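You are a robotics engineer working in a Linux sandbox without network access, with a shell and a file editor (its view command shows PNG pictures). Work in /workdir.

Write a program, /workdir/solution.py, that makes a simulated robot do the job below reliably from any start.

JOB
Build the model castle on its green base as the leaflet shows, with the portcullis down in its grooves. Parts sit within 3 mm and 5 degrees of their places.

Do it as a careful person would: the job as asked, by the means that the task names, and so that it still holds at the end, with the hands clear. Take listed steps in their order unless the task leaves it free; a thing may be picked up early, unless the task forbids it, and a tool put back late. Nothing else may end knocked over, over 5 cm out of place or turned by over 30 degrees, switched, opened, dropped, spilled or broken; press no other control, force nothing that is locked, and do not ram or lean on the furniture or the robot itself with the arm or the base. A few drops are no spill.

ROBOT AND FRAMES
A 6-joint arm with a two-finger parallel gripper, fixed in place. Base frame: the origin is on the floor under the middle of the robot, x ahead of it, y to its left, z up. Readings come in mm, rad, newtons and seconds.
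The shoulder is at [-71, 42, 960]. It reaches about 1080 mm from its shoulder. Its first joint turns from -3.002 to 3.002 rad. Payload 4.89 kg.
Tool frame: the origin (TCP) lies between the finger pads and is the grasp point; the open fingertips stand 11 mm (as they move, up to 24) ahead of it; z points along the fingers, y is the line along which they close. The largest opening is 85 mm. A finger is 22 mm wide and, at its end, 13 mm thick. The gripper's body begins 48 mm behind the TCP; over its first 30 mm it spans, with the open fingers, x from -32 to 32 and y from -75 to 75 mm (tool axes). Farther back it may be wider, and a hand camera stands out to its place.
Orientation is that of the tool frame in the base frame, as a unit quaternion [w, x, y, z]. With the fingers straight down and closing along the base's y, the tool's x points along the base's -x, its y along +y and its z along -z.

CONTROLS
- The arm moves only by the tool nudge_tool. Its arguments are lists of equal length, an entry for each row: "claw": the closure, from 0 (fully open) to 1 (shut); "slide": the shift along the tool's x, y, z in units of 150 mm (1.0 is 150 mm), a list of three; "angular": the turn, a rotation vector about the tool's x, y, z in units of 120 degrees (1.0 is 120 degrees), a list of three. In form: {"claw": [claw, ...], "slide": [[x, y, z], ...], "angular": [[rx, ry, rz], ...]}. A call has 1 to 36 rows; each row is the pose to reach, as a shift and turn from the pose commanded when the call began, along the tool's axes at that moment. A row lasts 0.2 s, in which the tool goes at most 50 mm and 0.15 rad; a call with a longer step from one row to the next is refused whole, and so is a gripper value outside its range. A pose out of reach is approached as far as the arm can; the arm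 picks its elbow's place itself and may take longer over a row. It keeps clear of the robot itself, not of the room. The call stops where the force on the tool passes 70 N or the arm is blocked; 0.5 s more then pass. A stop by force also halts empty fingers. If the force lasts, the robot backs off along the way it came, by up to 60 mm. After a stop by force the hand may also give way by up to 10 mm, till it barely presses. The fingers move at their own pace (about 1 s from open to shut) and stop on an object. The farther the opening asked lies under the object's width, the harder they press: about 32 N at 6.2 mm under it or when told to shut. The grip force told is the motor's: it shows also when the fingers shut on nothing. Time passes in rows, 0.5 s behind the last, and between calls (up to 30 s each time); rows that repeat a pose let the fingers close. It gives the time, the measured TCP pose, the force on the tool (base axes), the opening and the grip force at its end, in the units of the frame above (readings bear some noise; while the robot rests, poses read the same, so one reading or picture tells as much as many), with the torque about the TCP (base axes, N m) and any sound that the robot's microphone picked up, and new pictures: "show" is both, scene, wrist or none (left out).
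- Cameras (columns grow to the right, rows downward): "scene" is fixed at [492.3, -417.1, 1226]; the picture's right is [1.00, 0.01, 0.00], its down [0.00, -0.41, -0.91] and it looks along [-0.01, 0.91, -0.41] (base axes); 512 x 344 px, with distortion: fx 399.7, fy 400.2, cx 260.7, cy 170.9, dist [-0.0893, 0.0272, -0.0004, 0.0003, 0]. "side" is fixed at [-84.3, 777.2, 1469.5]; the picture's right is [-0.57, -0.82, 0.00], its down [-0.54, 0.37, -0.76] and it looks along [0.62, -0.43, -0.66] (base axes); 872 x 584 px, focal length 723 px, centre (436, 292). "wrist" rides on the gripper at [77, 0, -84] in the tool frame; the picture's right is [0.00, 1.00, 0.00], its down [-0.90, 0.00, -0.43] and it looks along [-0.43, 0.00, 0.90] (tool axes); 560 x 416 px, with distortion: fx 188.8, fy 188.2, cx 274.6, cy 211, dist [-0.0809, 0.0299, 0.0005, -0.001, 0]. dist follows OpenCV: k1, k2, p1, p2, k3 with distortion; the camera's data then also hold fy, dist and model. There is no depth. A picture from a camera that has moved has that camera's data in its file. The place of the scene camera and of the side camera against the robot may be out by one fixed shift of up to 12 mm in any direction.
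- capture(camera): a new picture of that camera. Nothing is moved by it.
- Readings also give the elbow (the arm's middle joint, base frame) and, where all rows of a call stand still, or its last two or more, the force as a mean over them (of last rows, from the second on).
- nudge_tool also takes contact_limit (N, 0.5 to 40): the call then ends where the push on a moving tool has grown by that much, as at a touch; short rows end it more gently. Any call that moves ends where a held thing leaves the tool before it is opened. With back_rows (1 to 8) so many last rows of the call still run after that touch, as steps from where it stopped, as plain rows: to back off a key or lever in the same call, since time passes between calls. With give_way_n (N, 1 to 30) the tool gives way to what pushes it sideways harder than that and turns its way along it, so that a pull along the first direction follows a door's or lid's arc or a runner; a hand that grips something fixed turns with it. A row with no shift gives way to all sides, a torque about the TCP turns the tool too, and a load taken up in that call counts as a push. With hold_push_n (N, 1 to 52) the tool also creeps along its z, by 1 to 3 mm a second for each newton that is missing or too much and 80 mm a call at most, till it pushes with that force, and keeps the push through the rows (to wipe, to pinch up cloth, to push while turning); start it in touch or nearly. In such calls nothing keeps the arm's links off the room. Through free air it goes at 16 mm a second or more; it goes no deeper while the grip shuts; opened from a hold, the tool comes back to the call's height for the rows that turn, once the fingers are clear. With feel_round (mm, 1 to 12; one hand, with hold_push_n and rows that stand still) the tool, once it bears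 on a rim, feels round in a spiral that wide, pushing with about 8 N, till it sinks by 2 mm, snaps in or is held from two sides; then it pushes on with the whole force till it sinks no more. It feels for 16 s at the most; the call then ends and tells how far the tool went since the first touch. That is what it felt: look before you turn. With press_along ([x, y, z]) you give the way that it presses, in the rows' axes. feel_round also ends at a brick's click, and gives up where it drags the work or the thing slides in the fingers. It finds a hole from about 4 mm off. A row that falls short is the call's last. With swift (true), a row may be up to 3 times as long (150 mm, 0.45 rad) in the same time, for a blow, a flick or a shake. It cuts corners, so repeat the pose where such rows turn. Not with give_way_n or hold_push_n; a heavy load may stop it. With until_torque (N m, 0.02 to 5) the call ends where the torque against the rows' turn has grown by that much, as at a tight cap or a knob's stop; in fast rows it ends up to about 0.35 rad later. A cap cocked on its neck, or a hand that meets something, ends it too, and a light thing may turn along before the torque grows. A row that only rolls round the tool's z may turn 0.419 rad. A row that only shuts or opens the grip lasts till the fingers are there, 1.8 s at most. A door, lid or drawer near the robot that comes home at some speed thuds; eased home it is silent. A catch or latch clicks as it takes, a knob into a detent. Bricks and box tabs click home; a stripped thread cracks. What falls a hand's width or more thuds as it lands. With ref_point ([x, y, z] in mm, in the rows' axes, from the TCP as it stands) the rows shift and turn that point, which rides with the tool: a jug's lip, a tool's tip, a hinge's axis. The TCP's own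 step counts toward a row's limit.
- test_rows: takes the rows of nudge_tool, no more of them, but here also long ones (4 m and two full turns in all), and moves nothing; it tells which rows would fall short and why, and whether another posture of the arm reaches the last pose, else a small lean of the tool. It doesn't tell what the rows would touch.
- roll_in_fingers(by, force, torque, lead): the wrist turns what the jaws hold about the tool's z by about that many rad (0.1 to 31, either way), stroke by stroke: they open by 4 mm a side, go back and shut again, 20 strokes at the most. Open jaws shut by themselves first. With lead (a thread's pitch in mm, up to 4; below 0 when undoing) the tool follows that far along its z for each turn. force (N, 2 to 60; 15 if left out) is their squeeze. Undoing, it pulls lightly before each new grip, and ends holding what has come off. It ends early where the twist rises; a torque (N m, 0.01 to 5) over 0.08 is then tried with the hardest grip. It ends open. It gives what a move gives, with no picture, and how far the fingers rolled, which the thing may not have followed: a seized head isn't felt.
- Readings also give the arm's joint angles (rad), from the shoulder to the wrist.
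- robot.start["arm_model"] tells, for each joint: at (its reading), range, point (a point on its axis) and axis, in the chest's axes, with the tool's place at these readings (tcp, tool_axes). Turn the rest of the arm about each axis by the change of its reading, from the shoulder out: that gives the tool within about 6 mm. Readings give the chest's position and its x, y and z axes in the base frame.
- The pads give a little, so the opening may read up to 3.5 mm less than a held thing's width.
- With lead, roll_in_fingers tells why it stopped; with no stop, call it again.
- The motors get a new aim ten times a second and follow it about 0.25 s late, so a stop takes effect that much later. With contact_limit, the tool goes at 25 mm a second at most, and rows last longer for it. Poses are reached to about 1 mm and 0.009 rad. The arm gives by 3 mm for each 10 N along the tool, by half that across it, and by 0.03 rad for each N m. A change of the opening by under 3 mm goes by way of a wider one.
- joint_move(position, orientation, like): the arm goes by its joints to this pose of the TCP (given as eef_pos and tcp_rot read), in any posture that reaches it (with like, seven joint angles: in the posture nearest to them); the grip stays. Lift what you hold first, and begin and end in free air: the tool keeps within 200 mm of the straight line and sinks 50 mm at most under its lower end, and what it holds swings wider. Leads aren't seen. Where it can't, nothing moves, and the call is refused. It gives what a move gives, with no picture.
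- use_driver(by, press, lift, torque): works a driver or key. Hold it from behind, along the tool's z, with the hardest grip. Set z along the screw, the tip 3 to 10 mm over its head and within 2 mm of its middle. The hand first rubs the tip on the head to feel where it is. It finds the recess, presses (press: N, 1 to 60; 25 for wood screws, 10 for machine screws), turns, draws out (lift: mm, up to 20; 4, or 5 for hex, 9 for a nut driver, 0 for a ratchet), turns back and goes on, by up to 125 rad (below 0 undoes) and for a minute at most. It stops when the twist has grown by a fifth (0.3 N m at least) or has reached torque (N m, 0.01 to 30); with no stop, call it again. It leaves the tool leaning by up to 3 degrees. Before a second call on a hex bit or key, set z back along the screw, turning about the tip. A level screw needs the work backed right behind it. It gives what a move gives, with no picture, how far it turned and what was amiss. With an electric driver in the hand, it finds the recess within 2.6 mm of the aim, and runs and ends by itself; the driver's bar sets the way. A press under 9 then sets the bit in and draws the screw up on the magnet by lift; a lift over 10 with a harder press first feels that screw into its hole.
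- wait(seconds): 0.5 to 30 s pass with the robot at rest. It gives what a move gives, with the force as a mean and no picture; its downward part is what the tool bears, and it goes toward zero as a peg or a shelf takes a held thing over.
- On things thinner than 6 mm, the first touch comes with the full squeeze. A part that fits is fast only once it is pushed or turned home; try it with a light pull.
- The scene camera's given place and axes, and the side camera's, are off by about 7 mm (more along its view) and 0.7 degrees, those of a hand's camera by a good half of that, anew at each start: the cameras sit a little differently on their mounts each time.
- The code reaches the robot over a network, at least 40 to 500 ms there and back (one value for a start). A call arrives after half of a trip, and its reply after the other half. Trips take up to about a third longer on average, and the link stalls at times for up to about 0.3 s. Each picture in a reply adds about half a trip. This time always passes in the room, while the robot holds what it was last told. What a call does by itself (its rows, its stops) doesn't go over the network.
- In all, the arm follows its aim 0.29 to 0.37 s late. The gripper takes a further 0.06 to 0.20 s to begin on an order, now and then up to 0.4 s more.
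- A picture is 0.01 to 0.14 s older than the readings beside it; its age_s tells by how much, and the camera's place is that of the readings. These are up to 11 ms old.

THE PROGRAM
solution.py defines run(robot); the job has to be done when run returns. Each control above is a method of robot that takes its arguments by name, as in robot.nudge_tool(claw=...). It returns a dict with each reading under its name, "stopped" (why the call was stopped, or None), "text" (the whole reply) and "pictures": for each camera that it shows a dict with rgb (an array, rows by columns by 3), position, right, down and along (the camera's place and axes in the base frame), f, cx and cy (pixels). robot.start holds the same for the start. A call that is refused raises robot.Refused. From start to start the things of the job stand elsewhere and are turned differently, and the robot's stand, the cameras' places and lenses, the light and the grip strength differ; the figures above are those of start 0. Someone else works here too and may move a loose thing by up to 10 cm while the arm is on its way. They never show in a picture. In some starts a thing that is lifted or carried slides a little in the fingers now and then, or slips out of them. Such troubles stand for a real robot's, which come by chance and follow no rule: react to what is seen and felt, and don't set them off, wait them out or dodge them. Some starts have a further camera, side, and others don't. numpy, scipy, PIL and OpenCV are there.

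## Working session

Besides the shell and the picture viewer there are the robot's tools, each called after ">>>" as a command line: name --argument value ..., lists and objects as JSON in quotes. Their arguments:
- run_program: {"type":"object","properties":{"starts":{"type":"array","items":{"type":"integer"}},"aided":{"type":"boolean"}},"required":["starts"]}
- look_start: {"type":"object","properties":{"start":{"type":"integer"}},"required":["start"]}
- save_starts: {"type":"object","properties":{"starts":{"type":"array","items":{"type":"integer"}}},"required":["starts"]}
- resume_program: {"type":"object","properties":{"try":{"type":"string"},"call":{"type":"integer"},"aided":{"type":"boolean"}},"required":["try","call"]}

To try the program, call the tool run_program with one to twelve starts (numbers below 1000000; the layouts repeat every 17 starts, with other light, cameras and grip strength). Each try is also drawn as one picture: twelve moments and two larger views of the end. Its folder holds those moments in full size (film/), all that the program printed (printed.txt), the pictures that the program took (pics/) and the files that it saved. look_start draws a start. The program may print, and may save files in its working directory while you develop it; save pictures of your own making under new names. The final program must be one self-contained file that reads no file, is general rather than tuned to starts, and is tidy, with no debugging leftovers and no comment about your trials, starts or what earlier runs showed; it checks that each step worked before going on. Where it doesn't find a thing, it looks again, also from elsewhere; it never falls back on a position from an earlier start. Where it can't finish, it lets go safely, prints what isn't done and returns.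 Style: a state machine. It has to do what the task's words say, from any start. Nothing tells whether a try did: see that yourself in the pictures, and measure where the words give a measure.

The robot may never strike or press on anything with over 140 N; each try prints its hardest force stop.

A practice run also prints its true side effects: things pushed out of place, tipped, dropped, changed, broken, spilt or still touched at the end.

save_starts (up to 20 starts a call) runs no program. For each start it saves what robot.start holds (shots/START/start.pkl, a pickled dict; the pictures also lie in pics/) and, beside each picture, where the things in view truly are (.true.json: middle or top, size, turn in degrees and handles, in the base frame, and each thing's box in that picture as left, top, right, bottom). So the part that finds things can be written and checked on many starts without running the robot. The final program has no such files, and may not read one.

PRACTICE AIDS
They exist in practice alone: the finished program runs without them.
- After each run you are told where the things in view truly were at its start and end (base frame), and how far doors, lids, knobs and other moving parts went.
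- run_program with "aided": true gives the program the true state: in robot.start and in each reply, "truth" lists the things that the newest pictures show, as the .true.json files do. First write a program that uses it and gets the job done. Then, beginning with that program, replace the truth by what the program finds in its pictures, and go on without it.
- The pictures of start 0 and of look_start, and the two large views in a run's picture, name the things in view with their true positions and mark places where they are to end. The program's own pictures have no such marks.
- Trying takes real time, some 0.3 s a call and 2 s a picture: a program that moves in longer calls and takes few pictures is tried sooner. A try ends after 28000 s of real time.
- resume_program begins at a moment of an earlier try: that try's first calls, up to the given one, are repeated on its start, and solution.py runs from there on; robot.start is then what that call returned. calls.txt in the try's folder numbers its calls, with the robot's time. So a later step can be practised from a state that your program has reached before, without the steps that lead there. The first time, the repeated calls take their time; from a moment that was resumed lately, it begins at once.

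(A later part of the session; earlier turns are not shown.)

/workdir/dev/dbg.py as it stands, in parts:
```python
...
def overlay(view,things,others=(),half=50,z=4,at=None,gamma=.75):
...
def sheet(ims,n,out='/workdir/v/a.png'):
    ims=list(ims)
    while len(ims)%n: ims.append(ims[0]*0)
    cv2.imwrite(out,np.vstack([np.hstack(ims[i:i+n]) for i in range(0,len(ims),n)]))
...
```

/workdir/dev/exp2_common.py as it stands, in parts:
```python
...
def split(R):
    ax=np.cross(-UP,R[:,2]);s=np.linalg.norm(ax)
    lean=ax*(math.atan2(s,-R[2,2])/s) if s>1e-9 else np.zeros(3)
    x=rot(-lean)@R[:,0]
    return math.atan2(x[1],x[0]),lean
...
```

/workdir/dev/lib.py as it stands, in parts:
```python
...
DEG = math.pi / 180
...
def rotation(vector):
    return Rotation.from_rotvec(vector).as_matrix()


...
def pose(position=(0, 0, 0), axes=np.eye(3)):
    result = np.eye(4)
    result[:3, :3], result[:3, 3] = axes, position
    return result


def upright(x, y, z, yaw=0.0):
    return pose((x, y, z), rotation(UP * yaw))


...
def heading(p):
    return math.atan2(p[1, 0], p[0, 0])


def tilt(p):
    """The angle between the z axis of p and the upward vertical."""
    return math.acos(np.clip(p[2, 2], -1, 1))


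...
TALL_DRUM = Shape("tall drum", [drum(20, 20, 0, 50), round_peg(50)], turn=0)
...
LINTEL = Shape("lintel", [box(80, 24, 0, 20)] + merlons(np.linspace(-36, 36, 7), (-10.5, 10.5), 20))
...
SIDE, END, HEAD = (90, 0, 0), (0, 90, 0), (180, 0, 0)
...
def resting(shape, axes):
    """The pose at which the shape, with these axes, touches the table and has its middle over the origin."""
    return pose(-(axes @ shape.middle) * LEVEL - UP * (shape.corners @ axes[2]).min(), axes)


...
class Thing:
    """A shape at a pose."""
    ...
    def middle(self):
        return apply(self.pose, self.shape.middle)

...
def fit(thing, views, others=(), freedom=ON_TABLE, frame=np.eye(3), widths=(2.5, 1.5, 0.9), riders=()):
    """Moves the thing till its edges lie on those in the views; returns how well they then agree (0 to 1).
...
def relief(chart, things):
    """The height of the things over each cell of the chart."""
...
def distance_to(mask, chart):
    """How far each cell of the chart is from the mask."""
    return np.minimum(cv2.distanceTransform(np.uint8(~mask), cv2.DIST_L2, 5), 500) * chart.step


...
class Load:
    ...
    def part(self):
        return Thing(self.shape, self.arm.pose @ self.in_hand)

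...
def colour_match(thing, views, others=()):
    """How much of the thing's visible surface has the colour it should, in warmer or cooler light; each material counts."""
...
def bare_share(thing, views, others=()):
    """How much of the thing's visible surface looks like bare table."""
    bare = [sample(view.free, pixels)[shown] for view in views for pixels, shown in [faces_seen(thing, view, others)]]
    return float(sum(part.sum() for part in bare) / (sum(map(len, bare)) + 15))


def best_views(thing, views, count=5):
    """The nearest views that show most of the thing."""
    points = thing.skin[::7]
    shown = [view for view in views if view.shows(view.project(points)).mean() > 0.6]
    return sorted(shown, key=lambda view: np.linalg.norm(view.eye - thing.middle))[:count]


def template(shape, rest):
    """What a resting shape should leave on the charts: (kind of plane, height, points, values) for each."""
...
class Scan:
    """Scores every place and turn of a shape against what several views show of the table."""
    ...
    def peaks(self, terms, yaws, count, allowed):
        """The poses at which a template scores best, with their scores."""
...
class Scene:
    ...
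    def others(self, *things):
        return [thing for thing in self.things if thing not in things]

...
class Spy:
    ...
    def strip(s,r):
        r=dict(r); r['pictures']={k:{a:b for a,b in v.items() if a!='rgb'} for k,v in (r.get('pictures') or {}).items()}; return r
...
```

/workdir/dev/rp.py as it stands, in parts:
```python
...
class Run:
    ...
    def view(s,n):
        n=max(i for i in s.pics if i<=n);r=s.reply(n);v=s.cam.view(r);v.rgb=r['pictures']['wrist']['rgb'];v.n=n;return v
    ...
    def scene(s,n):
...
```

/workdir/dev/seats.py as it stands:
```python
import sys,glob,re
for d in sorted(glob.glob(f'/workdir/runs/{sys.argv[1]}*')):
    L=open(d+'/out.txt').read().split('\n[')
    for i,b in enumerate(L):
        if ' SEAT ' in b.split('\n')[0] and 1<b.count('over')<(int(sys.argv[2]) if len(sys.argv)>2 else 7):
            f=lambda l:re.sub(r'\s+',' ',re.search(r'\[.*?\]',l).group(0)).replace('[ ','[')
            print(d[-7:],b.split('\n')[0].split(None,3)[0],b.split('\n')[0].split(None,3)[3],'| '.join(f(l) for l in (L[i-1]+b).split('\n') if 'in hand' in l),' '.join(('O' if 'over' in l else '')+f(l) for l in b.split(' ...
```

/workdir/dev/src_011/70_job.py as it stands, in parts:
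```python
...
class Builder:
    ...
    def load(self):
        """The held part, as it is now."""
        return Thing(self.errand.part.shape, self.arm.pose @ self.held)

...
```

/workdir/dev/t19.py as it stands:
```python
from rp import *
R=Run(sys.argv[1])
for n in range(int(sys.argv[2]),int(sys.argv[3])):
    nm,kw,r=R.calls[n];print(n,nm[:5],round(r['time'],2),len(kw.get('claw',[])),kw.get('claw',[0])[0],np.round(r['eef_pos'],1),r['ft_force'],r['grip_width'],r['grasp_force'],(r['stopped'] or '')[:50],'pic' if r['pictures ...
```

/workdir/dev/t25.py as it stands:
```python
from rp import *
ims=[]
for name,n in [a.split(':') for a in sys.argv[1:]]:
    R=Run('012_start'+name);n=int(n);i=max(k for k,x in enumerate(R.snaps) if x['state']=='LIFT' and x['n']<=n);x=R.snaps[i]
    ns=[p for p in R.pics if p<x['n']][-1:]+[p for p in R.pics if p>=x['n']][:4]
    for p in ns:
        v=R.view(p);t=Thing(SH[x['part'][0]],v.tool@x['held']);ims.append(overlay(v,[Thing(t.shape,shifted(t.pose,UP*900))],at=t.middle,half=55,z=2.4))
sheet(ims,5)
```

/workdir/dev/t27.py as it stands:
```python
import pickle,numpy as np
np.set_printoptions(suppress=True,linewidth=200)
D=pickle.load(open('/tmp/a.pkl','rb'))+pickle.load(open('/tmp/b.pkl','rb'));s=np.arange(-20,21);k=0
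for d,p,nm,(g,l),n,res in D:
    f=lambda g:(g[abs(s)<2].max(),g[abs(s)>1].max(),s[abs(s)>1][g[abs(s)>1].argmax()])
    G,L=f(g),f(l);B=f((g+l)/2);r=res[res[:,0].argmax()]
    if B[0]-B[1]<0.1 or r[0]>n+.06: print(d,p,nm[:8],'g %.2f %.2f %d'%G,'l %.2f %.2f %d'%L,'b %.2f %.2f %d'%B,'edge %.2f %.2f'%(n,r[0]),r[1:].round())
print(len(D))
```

View /workdir/v/a.png

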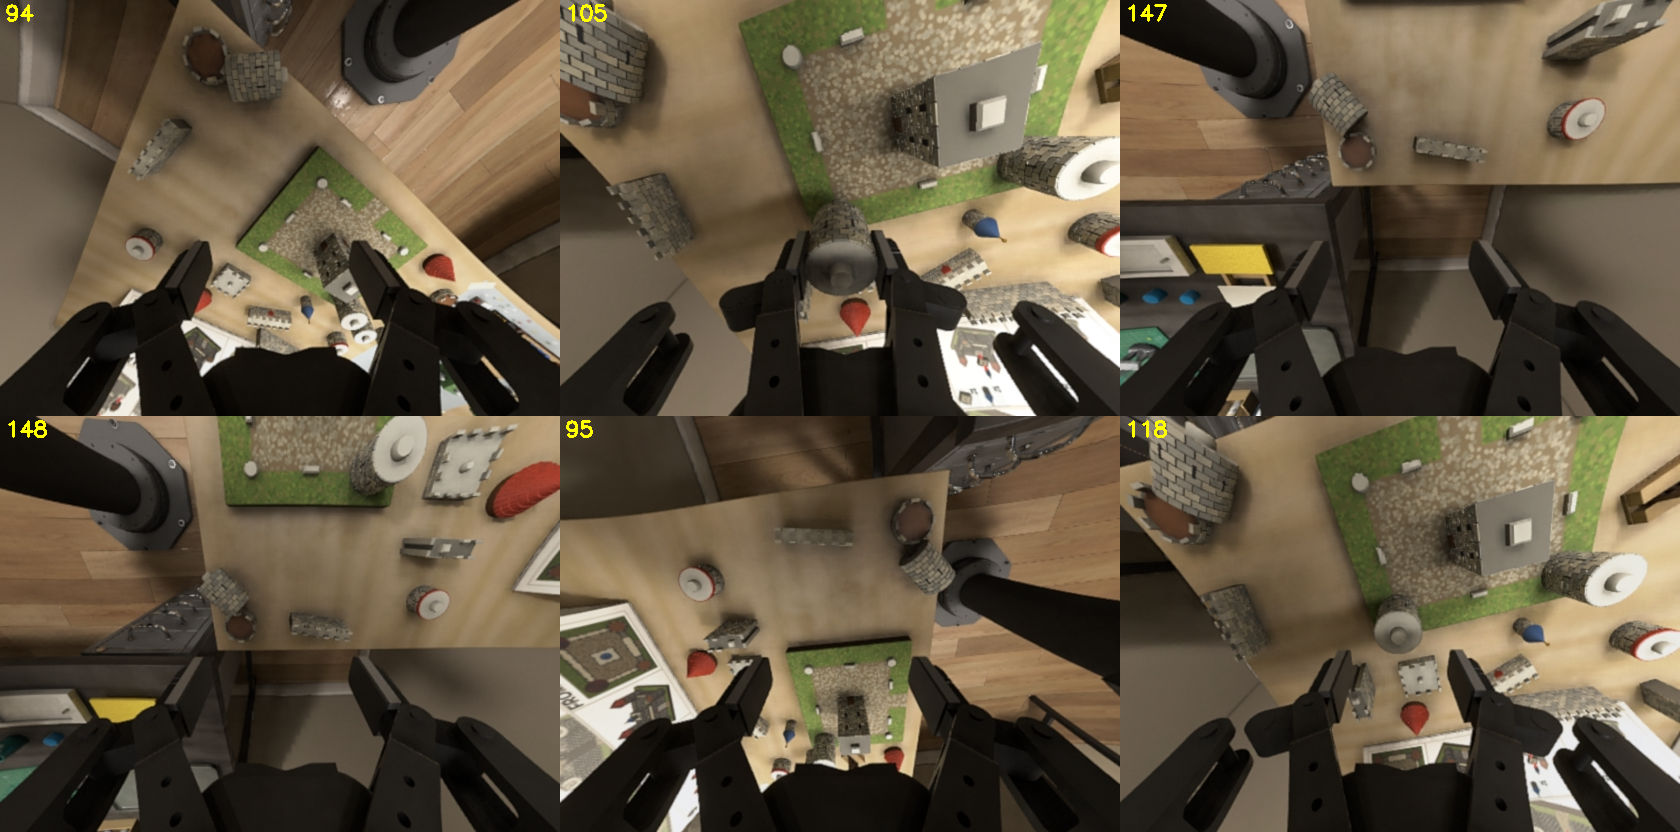

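```bash
cd /workdir/dev; cat > t31.py <<'E'
from rp import *
R=Run('012_start18');S=R.scene(144)
V=[R.view(n) for n in R.pics if 144<n<=166]
print(len(V))
rest=resting(TALL_DRUM,rotation(np.array(SIDE)*DEG))
sc=Scan(S.chart,V);P=np.array([554,204,760.])
allowed=distance_to(relief(S.chart,S.things)>1,S.chart)>6
t0=time.time();yaws=np.linspace(0,2*math.pi,60,endpoint=False)
pk=sc.peaks(template(TALL_DRUM,rest),yaws,70,allowed);print(time.time()-t0)
for i,(p,s) in enumerate(pk):
    d=np.linalg.norm(p[:2,3]-P[:2])
    if i<4 or d<50: print(i,round(s,2),round(d))
ims=[]
for yaw in np.arange(0,360,30):
    t=Thing(TALL_DRUM,upright(554,204,S.table,yaw*DEG)@rest);vs=best_views(t,V)
    a=fit(t,vs,S.things);print(yaw,round(a,2),round(colour_match(t,vs,S.things),2),t.middle.round(),round(heading(t.pose)/DEG),len(vs))
    if a>.6 and len(ims)<8: ims+=[overlay(v,[t],S.things,half=50,z=3) for v in vs[:4]]
if ims: sheet(ims,4)
E
python3 t31.py
```

```text
20
1.3573980331420898
0 0.48 1
1 0.46 610
2 0.45 594
3 0.44 606
56 0.3 16
0 0.56 0.65 [562. 205. 761.] 25 5
30 0.55 0.69 [558. 201. 761.] 53 5
60 0.78 0.69 [560. 203. 761.] 86 5
90 0.8 0.69 [560. 204. 761.] 87 5
120 0.7 0.67 [561. 204. 761.] 90 5
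150 0.52 0.56 [547. 203. 761.] 158 5
180 0.51 0.54 [563. 204. 761.] -178 5
210 0.55 0.68 [553. 204. 761.] -127 5
240 0.79 0.68 [553. 204. 761.] -94 5
270 0.81 0.68 [553. 204. 761.] -93 5
300 0.74 0.71 [554. 204. 761.] -91 5
330 0.54 0.79 [550. 211. 761.] -36 5
```

```bash
cd /workdir/dev; grep -A14 -m1 '^\[280\]\|^\[279\]\|^\[278\]\|^\[277\]' /workdir/runs/012_start13/out.txt | cut -c1-160; cat > t30.py <<'E'
from rp import *
R=Run('012_start13');S=R.scene(283)
ns=[n for n in R.pics if 280<n<=293];print(ns)
print([ (t['name'],t['centre'],t.get('yaw')) for t in R.calls[285][2].get('truth',R.calls[282][2].get('truth')) if 'pier' in t['name']], S.part.middle,heading(S.part.pose)/DEG)
sheet([overlay(R.view(n),[S.part],S.others(S.part),half=70,z=2.6) for n in ns[:8]],4)
E
python3 t30.py
```

```text
[278] 646s RELEASE gate pier
  castle 0.83 [-0.1  0.1] 0.0
  placed 0.81 [0.1 0.5 0. ] 0.2 col 0.78 
[281] 650s PLAN gate pier
  errand [258. 124.   0.] cost 10.7 open 40 lean 8 
[281] 650s APPROACH gate pier
  follow 0.8 0.3 0.2 col 0.9 bare 0.18
[282] 657s GRASP gate pier
  follow 0.85 0.3 0.1 col 0.84 bare 0.29
  no grasp None [ 0.3 -0.3 -3.1]
[287] 665s SEARCH gate pier
  search [] 
[293] 682s PLAN gate pier
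  errand [258. 124.   0.] cost 10.7 open 40 lean 8 
[293] 682s APPROACH gate pier
[281, 282, 286, 289, 290, 291, 292, 293]
[('gate pier', [483.0, 110.0, 785.0], 86.0), ('gate pier', [645.0, -200.0, 767.0], -179.0)] [ 645.22634436 -200.09122344  767.23354903] -179.17904514375323
```

View /workdir/v/a.png

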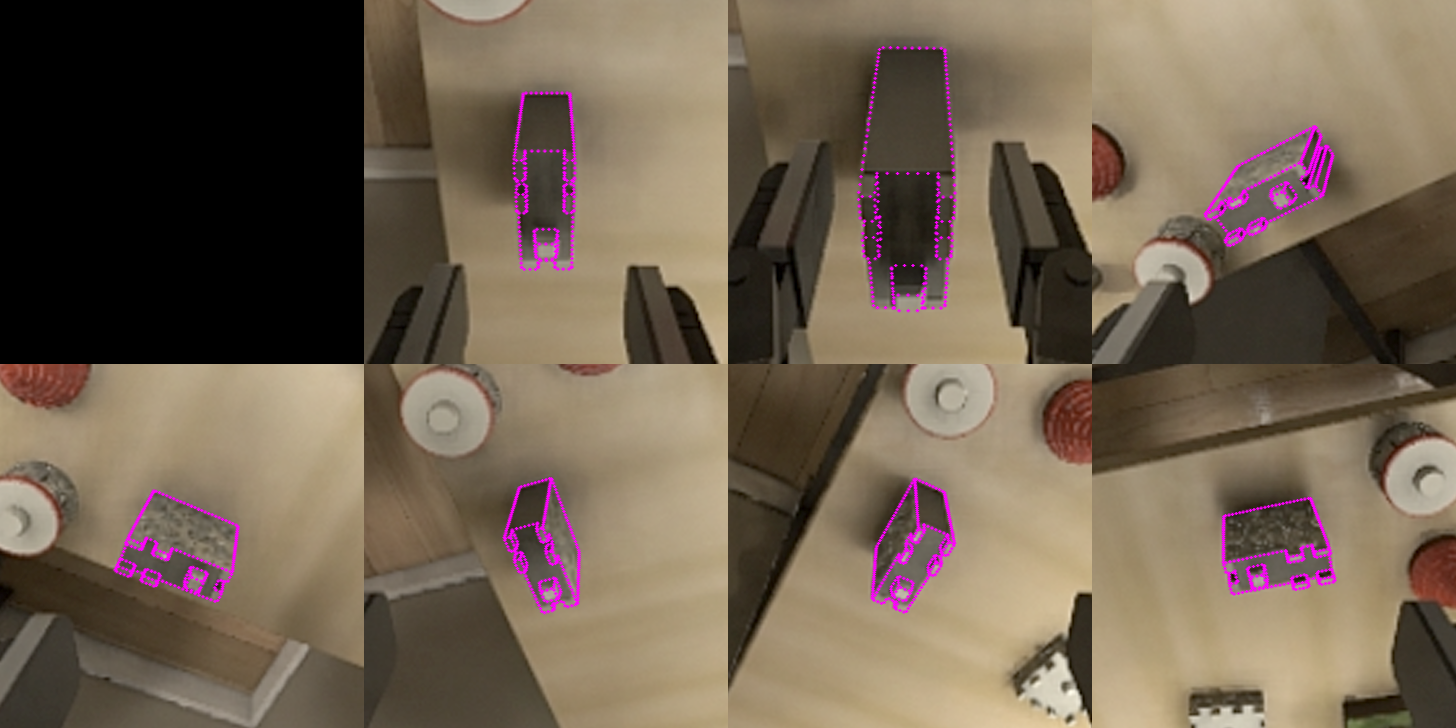

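```bash
cd /workdir/dev; cat > t32.py <<'E'
import glob,re,numpy as np,collections
F=[]
for d in sorted(glob.glob('/workdir/runs/01[12]*')):
    cur=''
    for l in open(d+'/all.txt'):
        if l.startswith('['): cur=l.split()[0]+' '+' '.join(l.split()[2:])
        w=l.split()
        if w and w[0]=='follow' and len(w)>7: F.append((d[-11:],cur,*[float(w[i]) for i in (1,2,3,5,7)]))
        if w and w[0]=='bare' and len(w)>2 and max(map(float,re.findall(r'0\.\d+|1\.0',l)))>.25: print(d[-11:],cur,l.strip()[:150])
print(len(F))
for f in F:
    if f[2]<.65 or f[6]>.15 or f[3]>2 or f[5]<.55: print(f)
E
python3 t32.py | cut -c1-170 | head -120
```

```text
011_start25 [127] APPROACH tall drum bare [('tall drum', 0.79), ('short wall', 0.18)]
012_start13 [33] APPROACH keep bare [('keep', 0.47)]
012_start19 [55] APPROACH tall drum bare [('turret', 0.33)]
012_start19 [209] APPROACH short wall bare [('turret', 0.86)]
012_start25 [119] APPROACH tall drum bare [('short wall', 0.26)]
012_start25 [432] APPROACH lintel bare [('lintel', 0.4)]
012_start25 [439] APPROACH lintel bare [('lintel', 0.4)]
012_start25 [446] APPROACH lintel bare [('lintel', 0.43)]
012_start25 [453] APPROACH lintel bare [('lintel', 0.4)]
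012_start29 [33] APPROACH keep bare [('cone roof', 0.35)]
012_start29 [98] APPROACH tall drum bare [('cone roof', 0.71)]
550
('/011_start0', '[266] GRASP lintel', 0.35, 2.9, 0.0, 0.0, 0.62)
('/011_start0', '[325] GRASP battlement', 0.77, 0.1, 0.4, 0.54, 0.0)
('011_start23', '[276] APPROACH portcullis', 0.83, 0.1, 0.1, 0.52, 0.0)
('011_start23', '[278] GRASP portcullis', 0.92, 0.5, 0.2, 0.49, 0.0)
('011_start25', '[175] GRASP tall drum', 0.84, 0.9, 0.2, 0.52, 0.09)
('/011_start3', '[180] APPROACH short wall', 0.73, 0.2, 0.3, 0.45, 0.01)
('/011_start3', '[182] GRASP short wall', 0.82, 0.1, 0.1, 0.45, 0.11)
('/011_start3', '[247] GRASP gate pier', 0.85, 0.3, 0.1, 0.42, 0.0)
('/011_start4', '[33] GRASP keep', 0.89, 0.3, 0.6, 0.51, 0.0)
('/011_start4', '[82] APPROACH tall drum', 0.87, 0.4, 0.0, 0.23, 0.01)
('/011_start5', '[150] GRASP long wall', 0.77, 0.3, 0.2, 0.45, 0.12)
('/011_start5', '[209] APPROACH short wall', 0.78, 0.1, 0.5, 0.41, 0.02)
('/011_start5', '[210] GRASP short wall', 0.75, 0.3, 0.0, 0.25, 0.13)
('/011_start5', '[305] GRASP portcullis', 0.88, 0.7, 0.4, 0.3, 0.0)
('012_start10', '[492] GRASP keep roof', 0.81, 0.3, 0.0, 0.5, 0.0)
('012_start13', '[261] GRASP gate pier', 0.87, 0.1, 0.1, 0.46, 0.02)
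('012_start13', '[281] APPROACH gate pier', 0.8, 0.3, 0.2, 0.9, 0.18)
('012_start13', '[282] GRASP gate pier', 0.85, 0.3, 0.1, 0.84, 0.29)
('012_start13', '[293] APPROACH gate pier', 0.79, 0.3, 0.4, 0.89, 0.21)
('012_start13', '[294] GRASP gate pier', 0.87, 0.3, 0.1, 0.88, 0.27)
('012_start13', '[305] APPROACH gate pier', 0.79, 0.3, 0.3, 0.85, 0.22)
('012_start13', '[306] GRASP gate pier', 0.85, 0.2, 0.2, 0.83, 0.29)
('012_start13', '[317] APPROACH gate pier', 0.8, 0.3, 0.1, 0.87, 0.22)
('012_start13', '[318] GRASP gate pier', 0.85, 0.2, 0.4, 0.86, 0.28)
('012_start13', '[330] APPROACH gate pier', 0.8, 0.2, 0.4, 0.87, 0.22)
('012_start13', '[331] GRASP gate pier', 0.86, 0.3, 0.0, 0.83, 0.29)
('012_start13', '[343] APPROACH gate pier', 0.77, 0.3, 0.0, 0.88, 0.22)
('012_start13', '[344] GRASP gate pier', 0.86, 0.2, 0.3, 0.86, 0.29)
('012_start13', '[354] APPROACH gate pier', 0.78, 0.2, 0.2, 0.86, 0.25)
('012_start13', '[355] GRASP gate pier', 0.85, 0.7, 0.0, 0.84, 0.28)
('012_start13', '[365] APPROACH gate pier', 0.79, 0.2, 0.0, 0.87, 0.22)
('012_start13', '[366] GRASP gate pier', 0.85, 0.1, 0.3, 0.86, 0.31)
('012_start13', '[376] APPROACH gate pier', 0.8, 0.3, 0.2, 0.89, 0.22)
('012_start13', '[377] GRASP gate pier', 0.85, 0.4, 0.2, 0.84, 0.29)
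('012_start19', '[272] GRASP gate pier', 0.84, 0.2, 0.2, 0.81, 0.22)
('012_start24', '[221] APPROACH short wall', 0.63, 0.5, 0.3, 0.9, 0.01)
('012_start24', '[272] GRASP gate pier', 0.83, 0.2, 0.2, 0.65, 0.24)
('012_start24', '[327] APPROACH portcullis', 0.87, 0.1, 0.4, 0.41, 0.0)
('012_start24', '[329] GRASP portcullis', 0.9, 0.7, 0.4, 0.41, 0.0)
('012_start25', '[300] APPROACH portcullis', 0.84, 0.4, 0.4, 0.52, 0.0)
('012_start25', '[376] APPROACH lintel', 0.7, 0.5, 0.1, 0.59, 0.17)
('012_start25', '[377] GRASP lintel', 0.61, 1.6, 0.3, 0.33, 0.27)
('012_start25', '[386] APPROACH lintel', 0.7, 0.5, 0.1, 0.58, 0.17)
('012_start25', '[387] GRASP lintel', 0.72, 2.1, 2.8, 0.29, 0.25)
('012_start25', '[432] APPROACH lintel', 0.67, 0.2, 0.2, 0.32, 0.4)
('012_start25', '[453] APPROACH lintel', 0.68, 0.2, 0.5, 0.33, 0.39)
('012_start29', '[283] APPROACH portcullis', 0.87, 0.4, 0.1, 0.5, 0.0)
('/012_start3', '[242] GRASP gate pier', 0.87, 0.3, 0.3, 0.35, 0.0)
('/012_start3', '[395] GRASP battlement', 0.8, 0.2, 0.2, 0.49, 0.0)
('012_start31', '[322] GRASP gate pier', 0.84, 0.2, 0.3, 0.42, 0.0)
```

```bash
cd /workdir/dev; grep -A6 -m1 '^\[341\]' /workdir/runs/012_start25/all.txt | cut -c1-200; cat > t30.py <<'E'
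from rp import *
R=Run('012_start25');S=R.scene(349.5);S0=R.scene(330)
V=[R.view(n) for n in R.pics if 341<n<=349];print([v.n for v in V])
up=Thing(LINTEL,S0.part.pose.copy());ly=[t for t in S.loose if t.shape is LINTEL][0];O=S.others(ly)
for t in(up,ly):
    a=fit(t,V,O);print(round(a,2),round(colour_match(t,V,O),2),round(bare_share(t,V,O),2),t.middle.round(),round(tilt(t.pose)/DEG))
sheet([overlay(v,[t],O,half=55,z=2.8) for t in (up,ly) for v in V[:5]],5)
E
python3 t30.py
```

```text
[341] 724s SEARCH lintel
  bare [('short drum', 0.19)]
   lintel [(1.11, True), (1.06, False), (1.01, False)]
  search [] 
[349] 744s PLAN lintel
  errand [-117.  142.   26.] cost 42.6 open 46 lean 45 NOTE detour
[349] 744s APPROACH lintel
[345, 346, 347, 348, 349]
0.73 0.91 0.0 [590. 605. 752.] 0
0.82 0.9 0.0 [590. 605. 752.] 180
```

View /workdir/v/a.png

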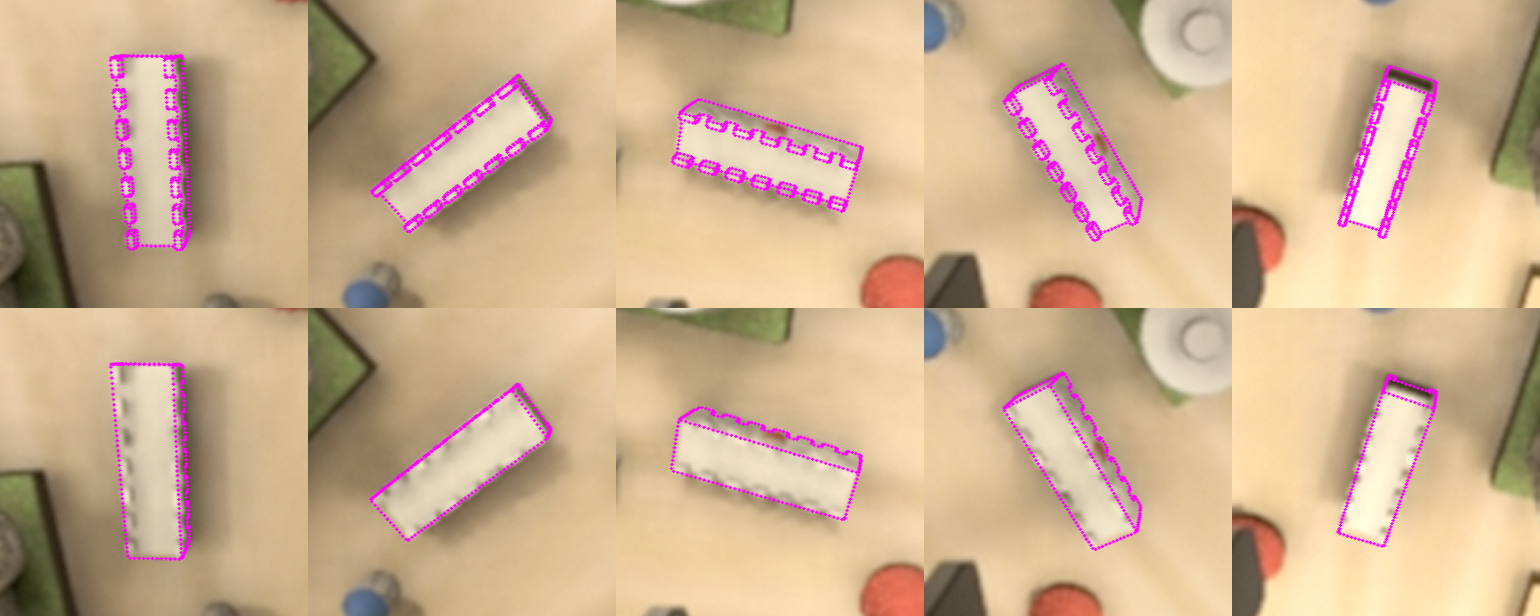

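```bash
cd /workdir/dev; tail -22 /workdir/runs/012_start31/out.txt | cut -c1-160; python3 t19.py 012_start31 440 451; python3 t25.py 31:446
```

```text
  over [-0.4 -0.2  9. ] None
  press [ 0.  -0.3  0.1] [-1.1 -0.5  0.9] stop
[431] 1021s RELEASE battlement
  castle 0.77 [-0.4 -0.4] -0.1
  placed 0.66 [ 0.2  0.3 -0.1] 0.5 col 0.84 
[434] 1025s PLAN battlement
  errand [-247.  -96.    0.] cost 5.4 open 67 lean 0 
[434] 1025s APPROACH battlement
  follow 0.67 0.8 0.2 col 0.86 bare 0.0
[435] 1031s GRASP battlement
  follow 0.75 0.1 0.0 col 0.7 bare 0.0
  closed 44.5 45 [0.  0.1 0.4] [ 0.6 -0.2  1. ]
  gripped 0.75 [-0.3 -0.1 -0. ] 0.2
[444] 1044s LIFT battlement
  like 3176 [0.44 0.8  0.97 0.8  0.44] 0.44
  in hand 0.73 [-0.2  0.2  0. ] [-0.3  0.3 -0.2] 32.5
[445] 1046s CARRY battlement
  like 3176 [ 0.01 -0.03 -0.05 -0.01  0.08] 0.37
  SLID 0.74 [-0.2  0.1 -7.3] [ 0.   1.1 -0.4] 31.3
[447] 1063s SET_DOWN battlement
[447] 1063s GIVE_UP battlement
cpu 140 calls 451
440 nudge 1038.6 3 0.21176470588235297 [242.5 537.4 766.1] [-0.1, 0.0, 0.6] 67.1 0.0  pic []
441 nudge 1039.7 1 0.21176470588235297 [243.4 537.9 765.1] [-0.8, 0.0, 0.2] 67.1 0.1   []
442 nudge 1040.6 1 0.21176470588235297 [243.6 537.1 763.9] [-0.1, -0.5, 0.1] 67.1 0.0   []
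443 nudge 1042.3 2 1.0 [243.5 537.1 764.2] [0.6, -0.2, 1.0] 44.5 32.5   []
444 nudge 1043.6 3 1.0 [243.5 537.1 764.2] [0.0, 0.6, 0.4] 44.5 32.1  pic []
445 nudge 1045.7 3 1.0 [243.6 537.  783.5] [0.7, 0.3, -1.2] 44.5 32.5  pic []
446 nudge 1047.2 1 1.0 [243.5 536.9 789.5] [-0.3, -0.5, -0.1] 44.5 32.1   []
447 nudge 1063.2 27 1.0 [510.7 336.2 867.3] [-0.1, -0.6, 0.6] 44.4 31.3  pic []
448 nudge 1069.1 3 1.0 [510.2 335.9 825.2] [-0.1, 0.2, 0.8] 44.4 31.9 stopped in row 2: the force on the tool changed by  []
449 nudge 1070.7 2 0.3411764705882353 [510.2 336.  825.1] [-0.1, 0.1, -0.6] 56.1 0.0   []
450 nudge 1072.0 3 0.3411764705882353 [510.7 336.  854.4] [0.7, -0.7, -0.4] 56.1 0.0   []
```

View /workdir/v/a.png

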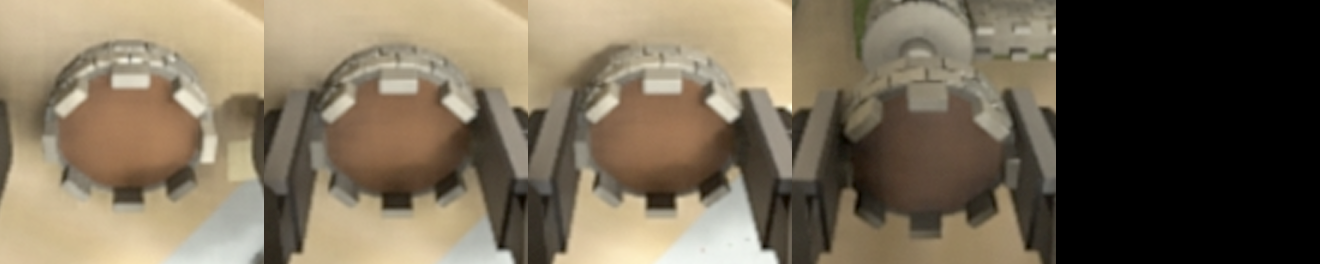

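```bash
cd /workdir/dev; python3 t27.py | cut -c1-150; python3 seats.py 012 2>&1 | tail -40 | cut -c1-200
```

```text
10 533 turret g 0.65 0.29 2 l 0.71 0.13 9 b 0.68 0.19 -2 edge 0.80 0.88 [0. 2. 7.]
19 178 long wal g 0.40 0.26 2 l 0.54 0.34 11 b 0.47 0.29 11 edge 0.60 0.68 [-2.  2. -7.]
19 257 gate pie g 0.21 0.21 -14 l 0.28 0.20 -15 b 0.21 0.18 -15 edge 0.74 0.75 [ 3. -1.  3.]
19 285 gate pie g 0.26 0.22 2 l 0.32 0.23 -16 b 0.26 0.21 -15 edge 0.79 0.79 [ 3. -2.  2.]
24 189 long wal g 0.49 0.49 -2 l 0.34 0.49 -8 b 0.42 0.45 -2 edge 0.78 0.80 [-2.  5.  3.]
24 193 long wal g 0.41 0.47 -14 l 0.23 0.48 -14 b 0.32 0.48 -14 edge 0.71 0.75 [-1. 15. -9.]
25 87 tall dru g 0.03 0.10 -19 l -0.01 0.09 -16 b 0.01 0.07 -16 edge 0.45 0.82 [ 0. 20. -0.]
25 238 short wa g 0.96 0.57 -2 l 0.94 0.29 7 b 0.95 0.23 -2 edge 0.71 0.80 [-0.  0. -1.]
25 265 gate pie g 0.31 0.33 -15 l 0.14 0.22 -16 b 0.20 0.26 -15 edge 0.76 0.75 [ 0. -0. -1.]
25 314 portcull g 0.40 0.34 -11 l 0.15 0.28 2 b 0.22 0.19 -12 edge 0.67 0.70 [-3. 11. -3.]
25 317 portcull g 0.19 0.39 -10 l 0.30 0.27 -2 b 0.24 0.20 -2 edge 0.80 0.80 [ 1.  3. -3.]
25 337 lintel g 0.02 0.12 -12 l 0.21 0.20 -2 b 0.06 0.11 -11 edge 0.46 0.75 [ 0. 20. -1.]
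29 175 long wal g 0.36 0.27 16 l 0.47 0.40 -16 b 0.42 0.33 -16 edge 0.62 0.65 [-2. 14. -7.]
29 273 gate pie g 0.27 0.26 2 l 0.18 0.17 -18 b 0.19 0.16 -18 edge 0.87 0.88 [ 0. -0. -1.]
29 300 portcull g 0.23 0.48 -20 l 0.73 0.69 -2 b 0.48 0.53 -2 edge 0.87 0.87 [-1.  3.  1.]
3 179 short wa g 0.16 0.52 -4 l 0.23 0.31 -6 b 0.20 0.38 -5 edge 0.57 0.75 [-0.  6. -1.]
3 280 gate pie g 0.09 0.13 14 l 0.30 0.18 -7 b 0.19 0.12 14 edge 0.86 0.86 [ 2. -2.  1.]
31 256 gate pie g 0.58 0.82 -3 l -0.06 0.50 -3 b 0.26 0.66 -3 edge 0.72 0.86 [-1.  4. -1.]
31 281 gate pie g 0.17 0.21 -20 l -0.00 0.20 -9 b 0.07 0.15 -9 edge 0.62 0.80 [-1. 16. -9.]
31 334 gate pie g 0.28 0.58 -4 l -0.18 0.47 -3 b 0.05 0.52 -3 edge 0.72 0.85 [-0.  3. -1.]
31 375 portcull g 0.38 0.55 -10 l 0.36 0.60 -17 b 0.37 0.37 -8 edge 0.87 0.87 [-0.  7. 21.]
31 377 portcull g -0.08 0.03 -12 l 0.67 0.51 -18 b 0.26 0.20 -18 edge 0.74 0.75 [ 1.  2. -3.]
31 447 battleme g -0.01 0.37 7 l 0.07 0.32 7 b 0.03 0.35 7 edge 0.54 0.66 [ 0. -6. -7.]
33 88 tall dru g 0.03 0.09 -5 l 0.02 0.08 -9 b 0.02 0.06 2 edge 0.47 0.85 [ 0. 19. -0.]
33 434 short dr g 0.50 0.64 -2 l 0.22 0.49 -2 b 0.36 0.56 -2 edge 0.79 0.80 [0. 2. 0.]
510
start10 68] tall drum [0.5 0. 0.1]| [0.4 0. 0.1] O[0.1 -0.1 9.5] [0.2 -0.2 5.9] O[0.9 1.1 8.1] [0.9 1.3 6.7] O[-1.2 0.6 8.4] [-1.8 0.1 6.9] O[0.7 -1.1 9. ] [0.2 -1.1 -0.1] => ['[0.1 -1.2 -0.1]']
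start10 95] tall drum [0.4 -0. 0.1]| [0.7 -0. 0.1] O[0. -0.2 8.7] [0.1 0.2 7. ] O[0.9 0.6 9.3] [1.1 0.5 7. ] O[-1.2 0.4 8. ] [-1. 0.6 6.8] O[0.4 -1.1 8.5] [-0. -1.1 5.6] [-0.2 -1.1 5.5] [-0.2 -1.3 5.3
start10 150] tall drum [-0.1 0. 0.1]| [-0. -0. 0.1] O[-0.2 0.2 8.7] [-0.1 0. 6. ] O[1.2 0.6 9.1] [1.3 1.5 6.8] O[-1.5 0.3 9.1] [-1.3 -0.1 4.4] [-1.1 -0.2 -0.1] => ['[-0.6 -0.3 -0.2]']
start10 180] long wall [-0.4 0.1 0. ]| [0.2 -0.2 0. ] O[-0.2 0.2 9. ] [-0.4 0.5 6.6] O[0.8 0.8 8.2] [1.1 0.4 6.6] O[-1.1 0.2 9.1] [-1.3 0.9 6.6] O[0.3 -1.6 9.3] [0.3 -1.2 -0.3] => ['[0.2 -0.5 0. ]']
start10 209] short wall [-0. -0. 0.]| [0.2 -0.1 -0. ] O[-0.8 0.2 9. ] [-0.8 0.1 7. ] O[0.5 0.9 9. ] [0.6 0.4 5.5] [0.5 0.3 5.4] [0.7 0.2 5.2] [0.6 0.2 4.5] [0.7 0.2 0.1] => ['[0.3 -0.1 0. ]']
start19 86] tall drum [0.9 -0.1 0.1]| [0.9 -0.1 0.1] O[0.1 -0.4 9.2] [-0. -0.4 6.5] O[0.7 0.9 8.6] [0.6 1.2 7.1] O[-1.3 0. 9.1] [-1.3 -0.7 5.8] [-1.1 -0.7 5.6] [-1. -0.9 4.5] [-1.3 -1.1 -0. ] [-1.2 -1
start19 144] tall drum [1.1 -0.3 0.1]| [0.9 -0.6 0.1] O[0.1 0.1 8.7] [0. 0.2 5.8] O[0.8 0.8 8.1] [0.9 0.7 6.7] O[-1.4 0.4 8. ] [-0.8 -0.1 -0.1] => ['[-0.9 -0.2 -0.2]']
start24 98] tall drum [-0.1 -0. 0.1]| [0. -0. 0.] O[-0.1 0.1 8.7] [-0. 0.1 5.9] O[1.8 1.9 8.7] [1. 1.5 6.9] O[-1. 0.4 8.9] [-1.3 0.8 7. ] O[-0.4 -0.6 9. ] [-0.1 -1. 0.1] => ['[-0.5 -1.1 -0.1]']
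start24 189] long wall [0.9 -0.1 0. ]| [-0.4 0. -0. ] O[-0. 0.1 8.6] [-1. -1.6 6. ] O[0.6 0.9 9.4] [0.7 1.1 6. ] O[-1.3 0.7 9. ] [-1.2 0.6 5.6] [-1.1 0.6 5.7] [-1.3 0.8 5.4] [-1.3 1.1 5.2] [-1.1 1.4 5
start25 161] tall drum [0.1 0. -0. ]| [0.2 -0.2 -0.1] O[0.1 0.2 8.9] [-0.4 0.8 7.2] O[1.2 0.5 9.1] [1.4 0.6 0.4] => ['[0.5 0.4 -0.1]']
_start3 433] short drum [0.1 0. -0. ]| [-0.6 0.2 0. ] O[0.5 0.1 9. ] [0.8 -0.3 7. ] O[0.5 1.2 8.9] [0.8 0.3 6.8] O[-1.3 0.3 8.5] [-1.4 0.6 6.5] O[0.1 -1.3 9.2] [0.8 -1.3 6.9] O[-0.2 1. 8.3] [-0.4 2. 0
start33 405] short drum [0.2 0. -0.1]| [-0.5 0.1 -0. ] O[-0.1 0.5 8. ] [0.1 0.3 6.7] O[0.8 0.6 8.5] [-0.1 0.8 0.3] => ['[0.3 -0.4 -0.5]']
```

```bash
cd /workdir/dev; grep -H "dropped" ../runs/01[0-2]*/out.txt | cut -c1-140; for d in ../runs/012*; do echo $d $(grep -c SLID $d/out.txt) $(grep -c SEARCH $d/out.txt); done; python3 - <<'E'
import pickle,glob,numpy as np
for d in sorted(glob.glob('/workdir/runs/01[12]*')):
    c=pickle.load(open(d+'/calls.pkl','rb'));c=c[0] if isinstance(c,tuple) else c
    t0=None;out=[]
    for i,(nm,kw,r) in enumerate(c):
        if nm!='nudge_tool': continue
        if kw['claw'][-1]==1.0:
            if t0 is None: t0=r['time'];z0=r['eef_pos'];f0=r['grasp_force']
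            elif r['grasp_force']<.8*f0 or 'left' in (r['stopped'] or ''): out.append((i,round(r['time']-t0,1),r['grasp_force'],np.round(np.subtract(r['eef_pos'],z0)).tolist(),(r['stopped'] or '')[:30]))
        else: t0=None
    if out: print(d[-11:],out[:6])
E
```

```text
../runs/011_start3/out.txt:  dropped time: 440.2
../runs/011_start5/out.txt:  dropped time: 124.4
../runs/012_start18/out.txt:  dropped tall drum [-10.  31.  43.]
../runs/012_start10 0 0
../runs/012_start13 1 11
../runs/012_start18 0 11
../runs/012_start19 1 3
../runs/012_start24 2 1
../runs/012_start25 5 10
../runs/012_start29 2 2
../runs/012_start3 7 4
../runs/012_start31 8 4
../runs/012_start33 3 2
011_start10 [(126, 1.2, 7.5, [-0.0, 0.0, 16.0], '')]
011_start25 [(201, 1.1, 14.1, [-1.0, -0.0, 16.0], '')]
/011_start3 [(236, 2.8, 5.3, [0.0, 0.0, 61.0], ''), (237, 5.0, 18.6, [88.0, -93.0, 84.0], 'stopped in row 8: the held thi'), (238, 6.2, 18.4, [88.0, -93.0, 84.0], '')]
/011_start5 [(42, 5.5, 12.6, [-194.0, -80.0, 55.0], 'stopped in row 11: the held th'), (43, 6.8, 13.0, [-193.0, -79.0, 56.0], '')]
012_start18 [(87, 8.9, 13.6, [-10.0, 32.0, 43.0], 'stopped in row 3: the held thi'), (88, 10.6, 13.4, [-10.0, 31.0, 43.0], '')]
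```

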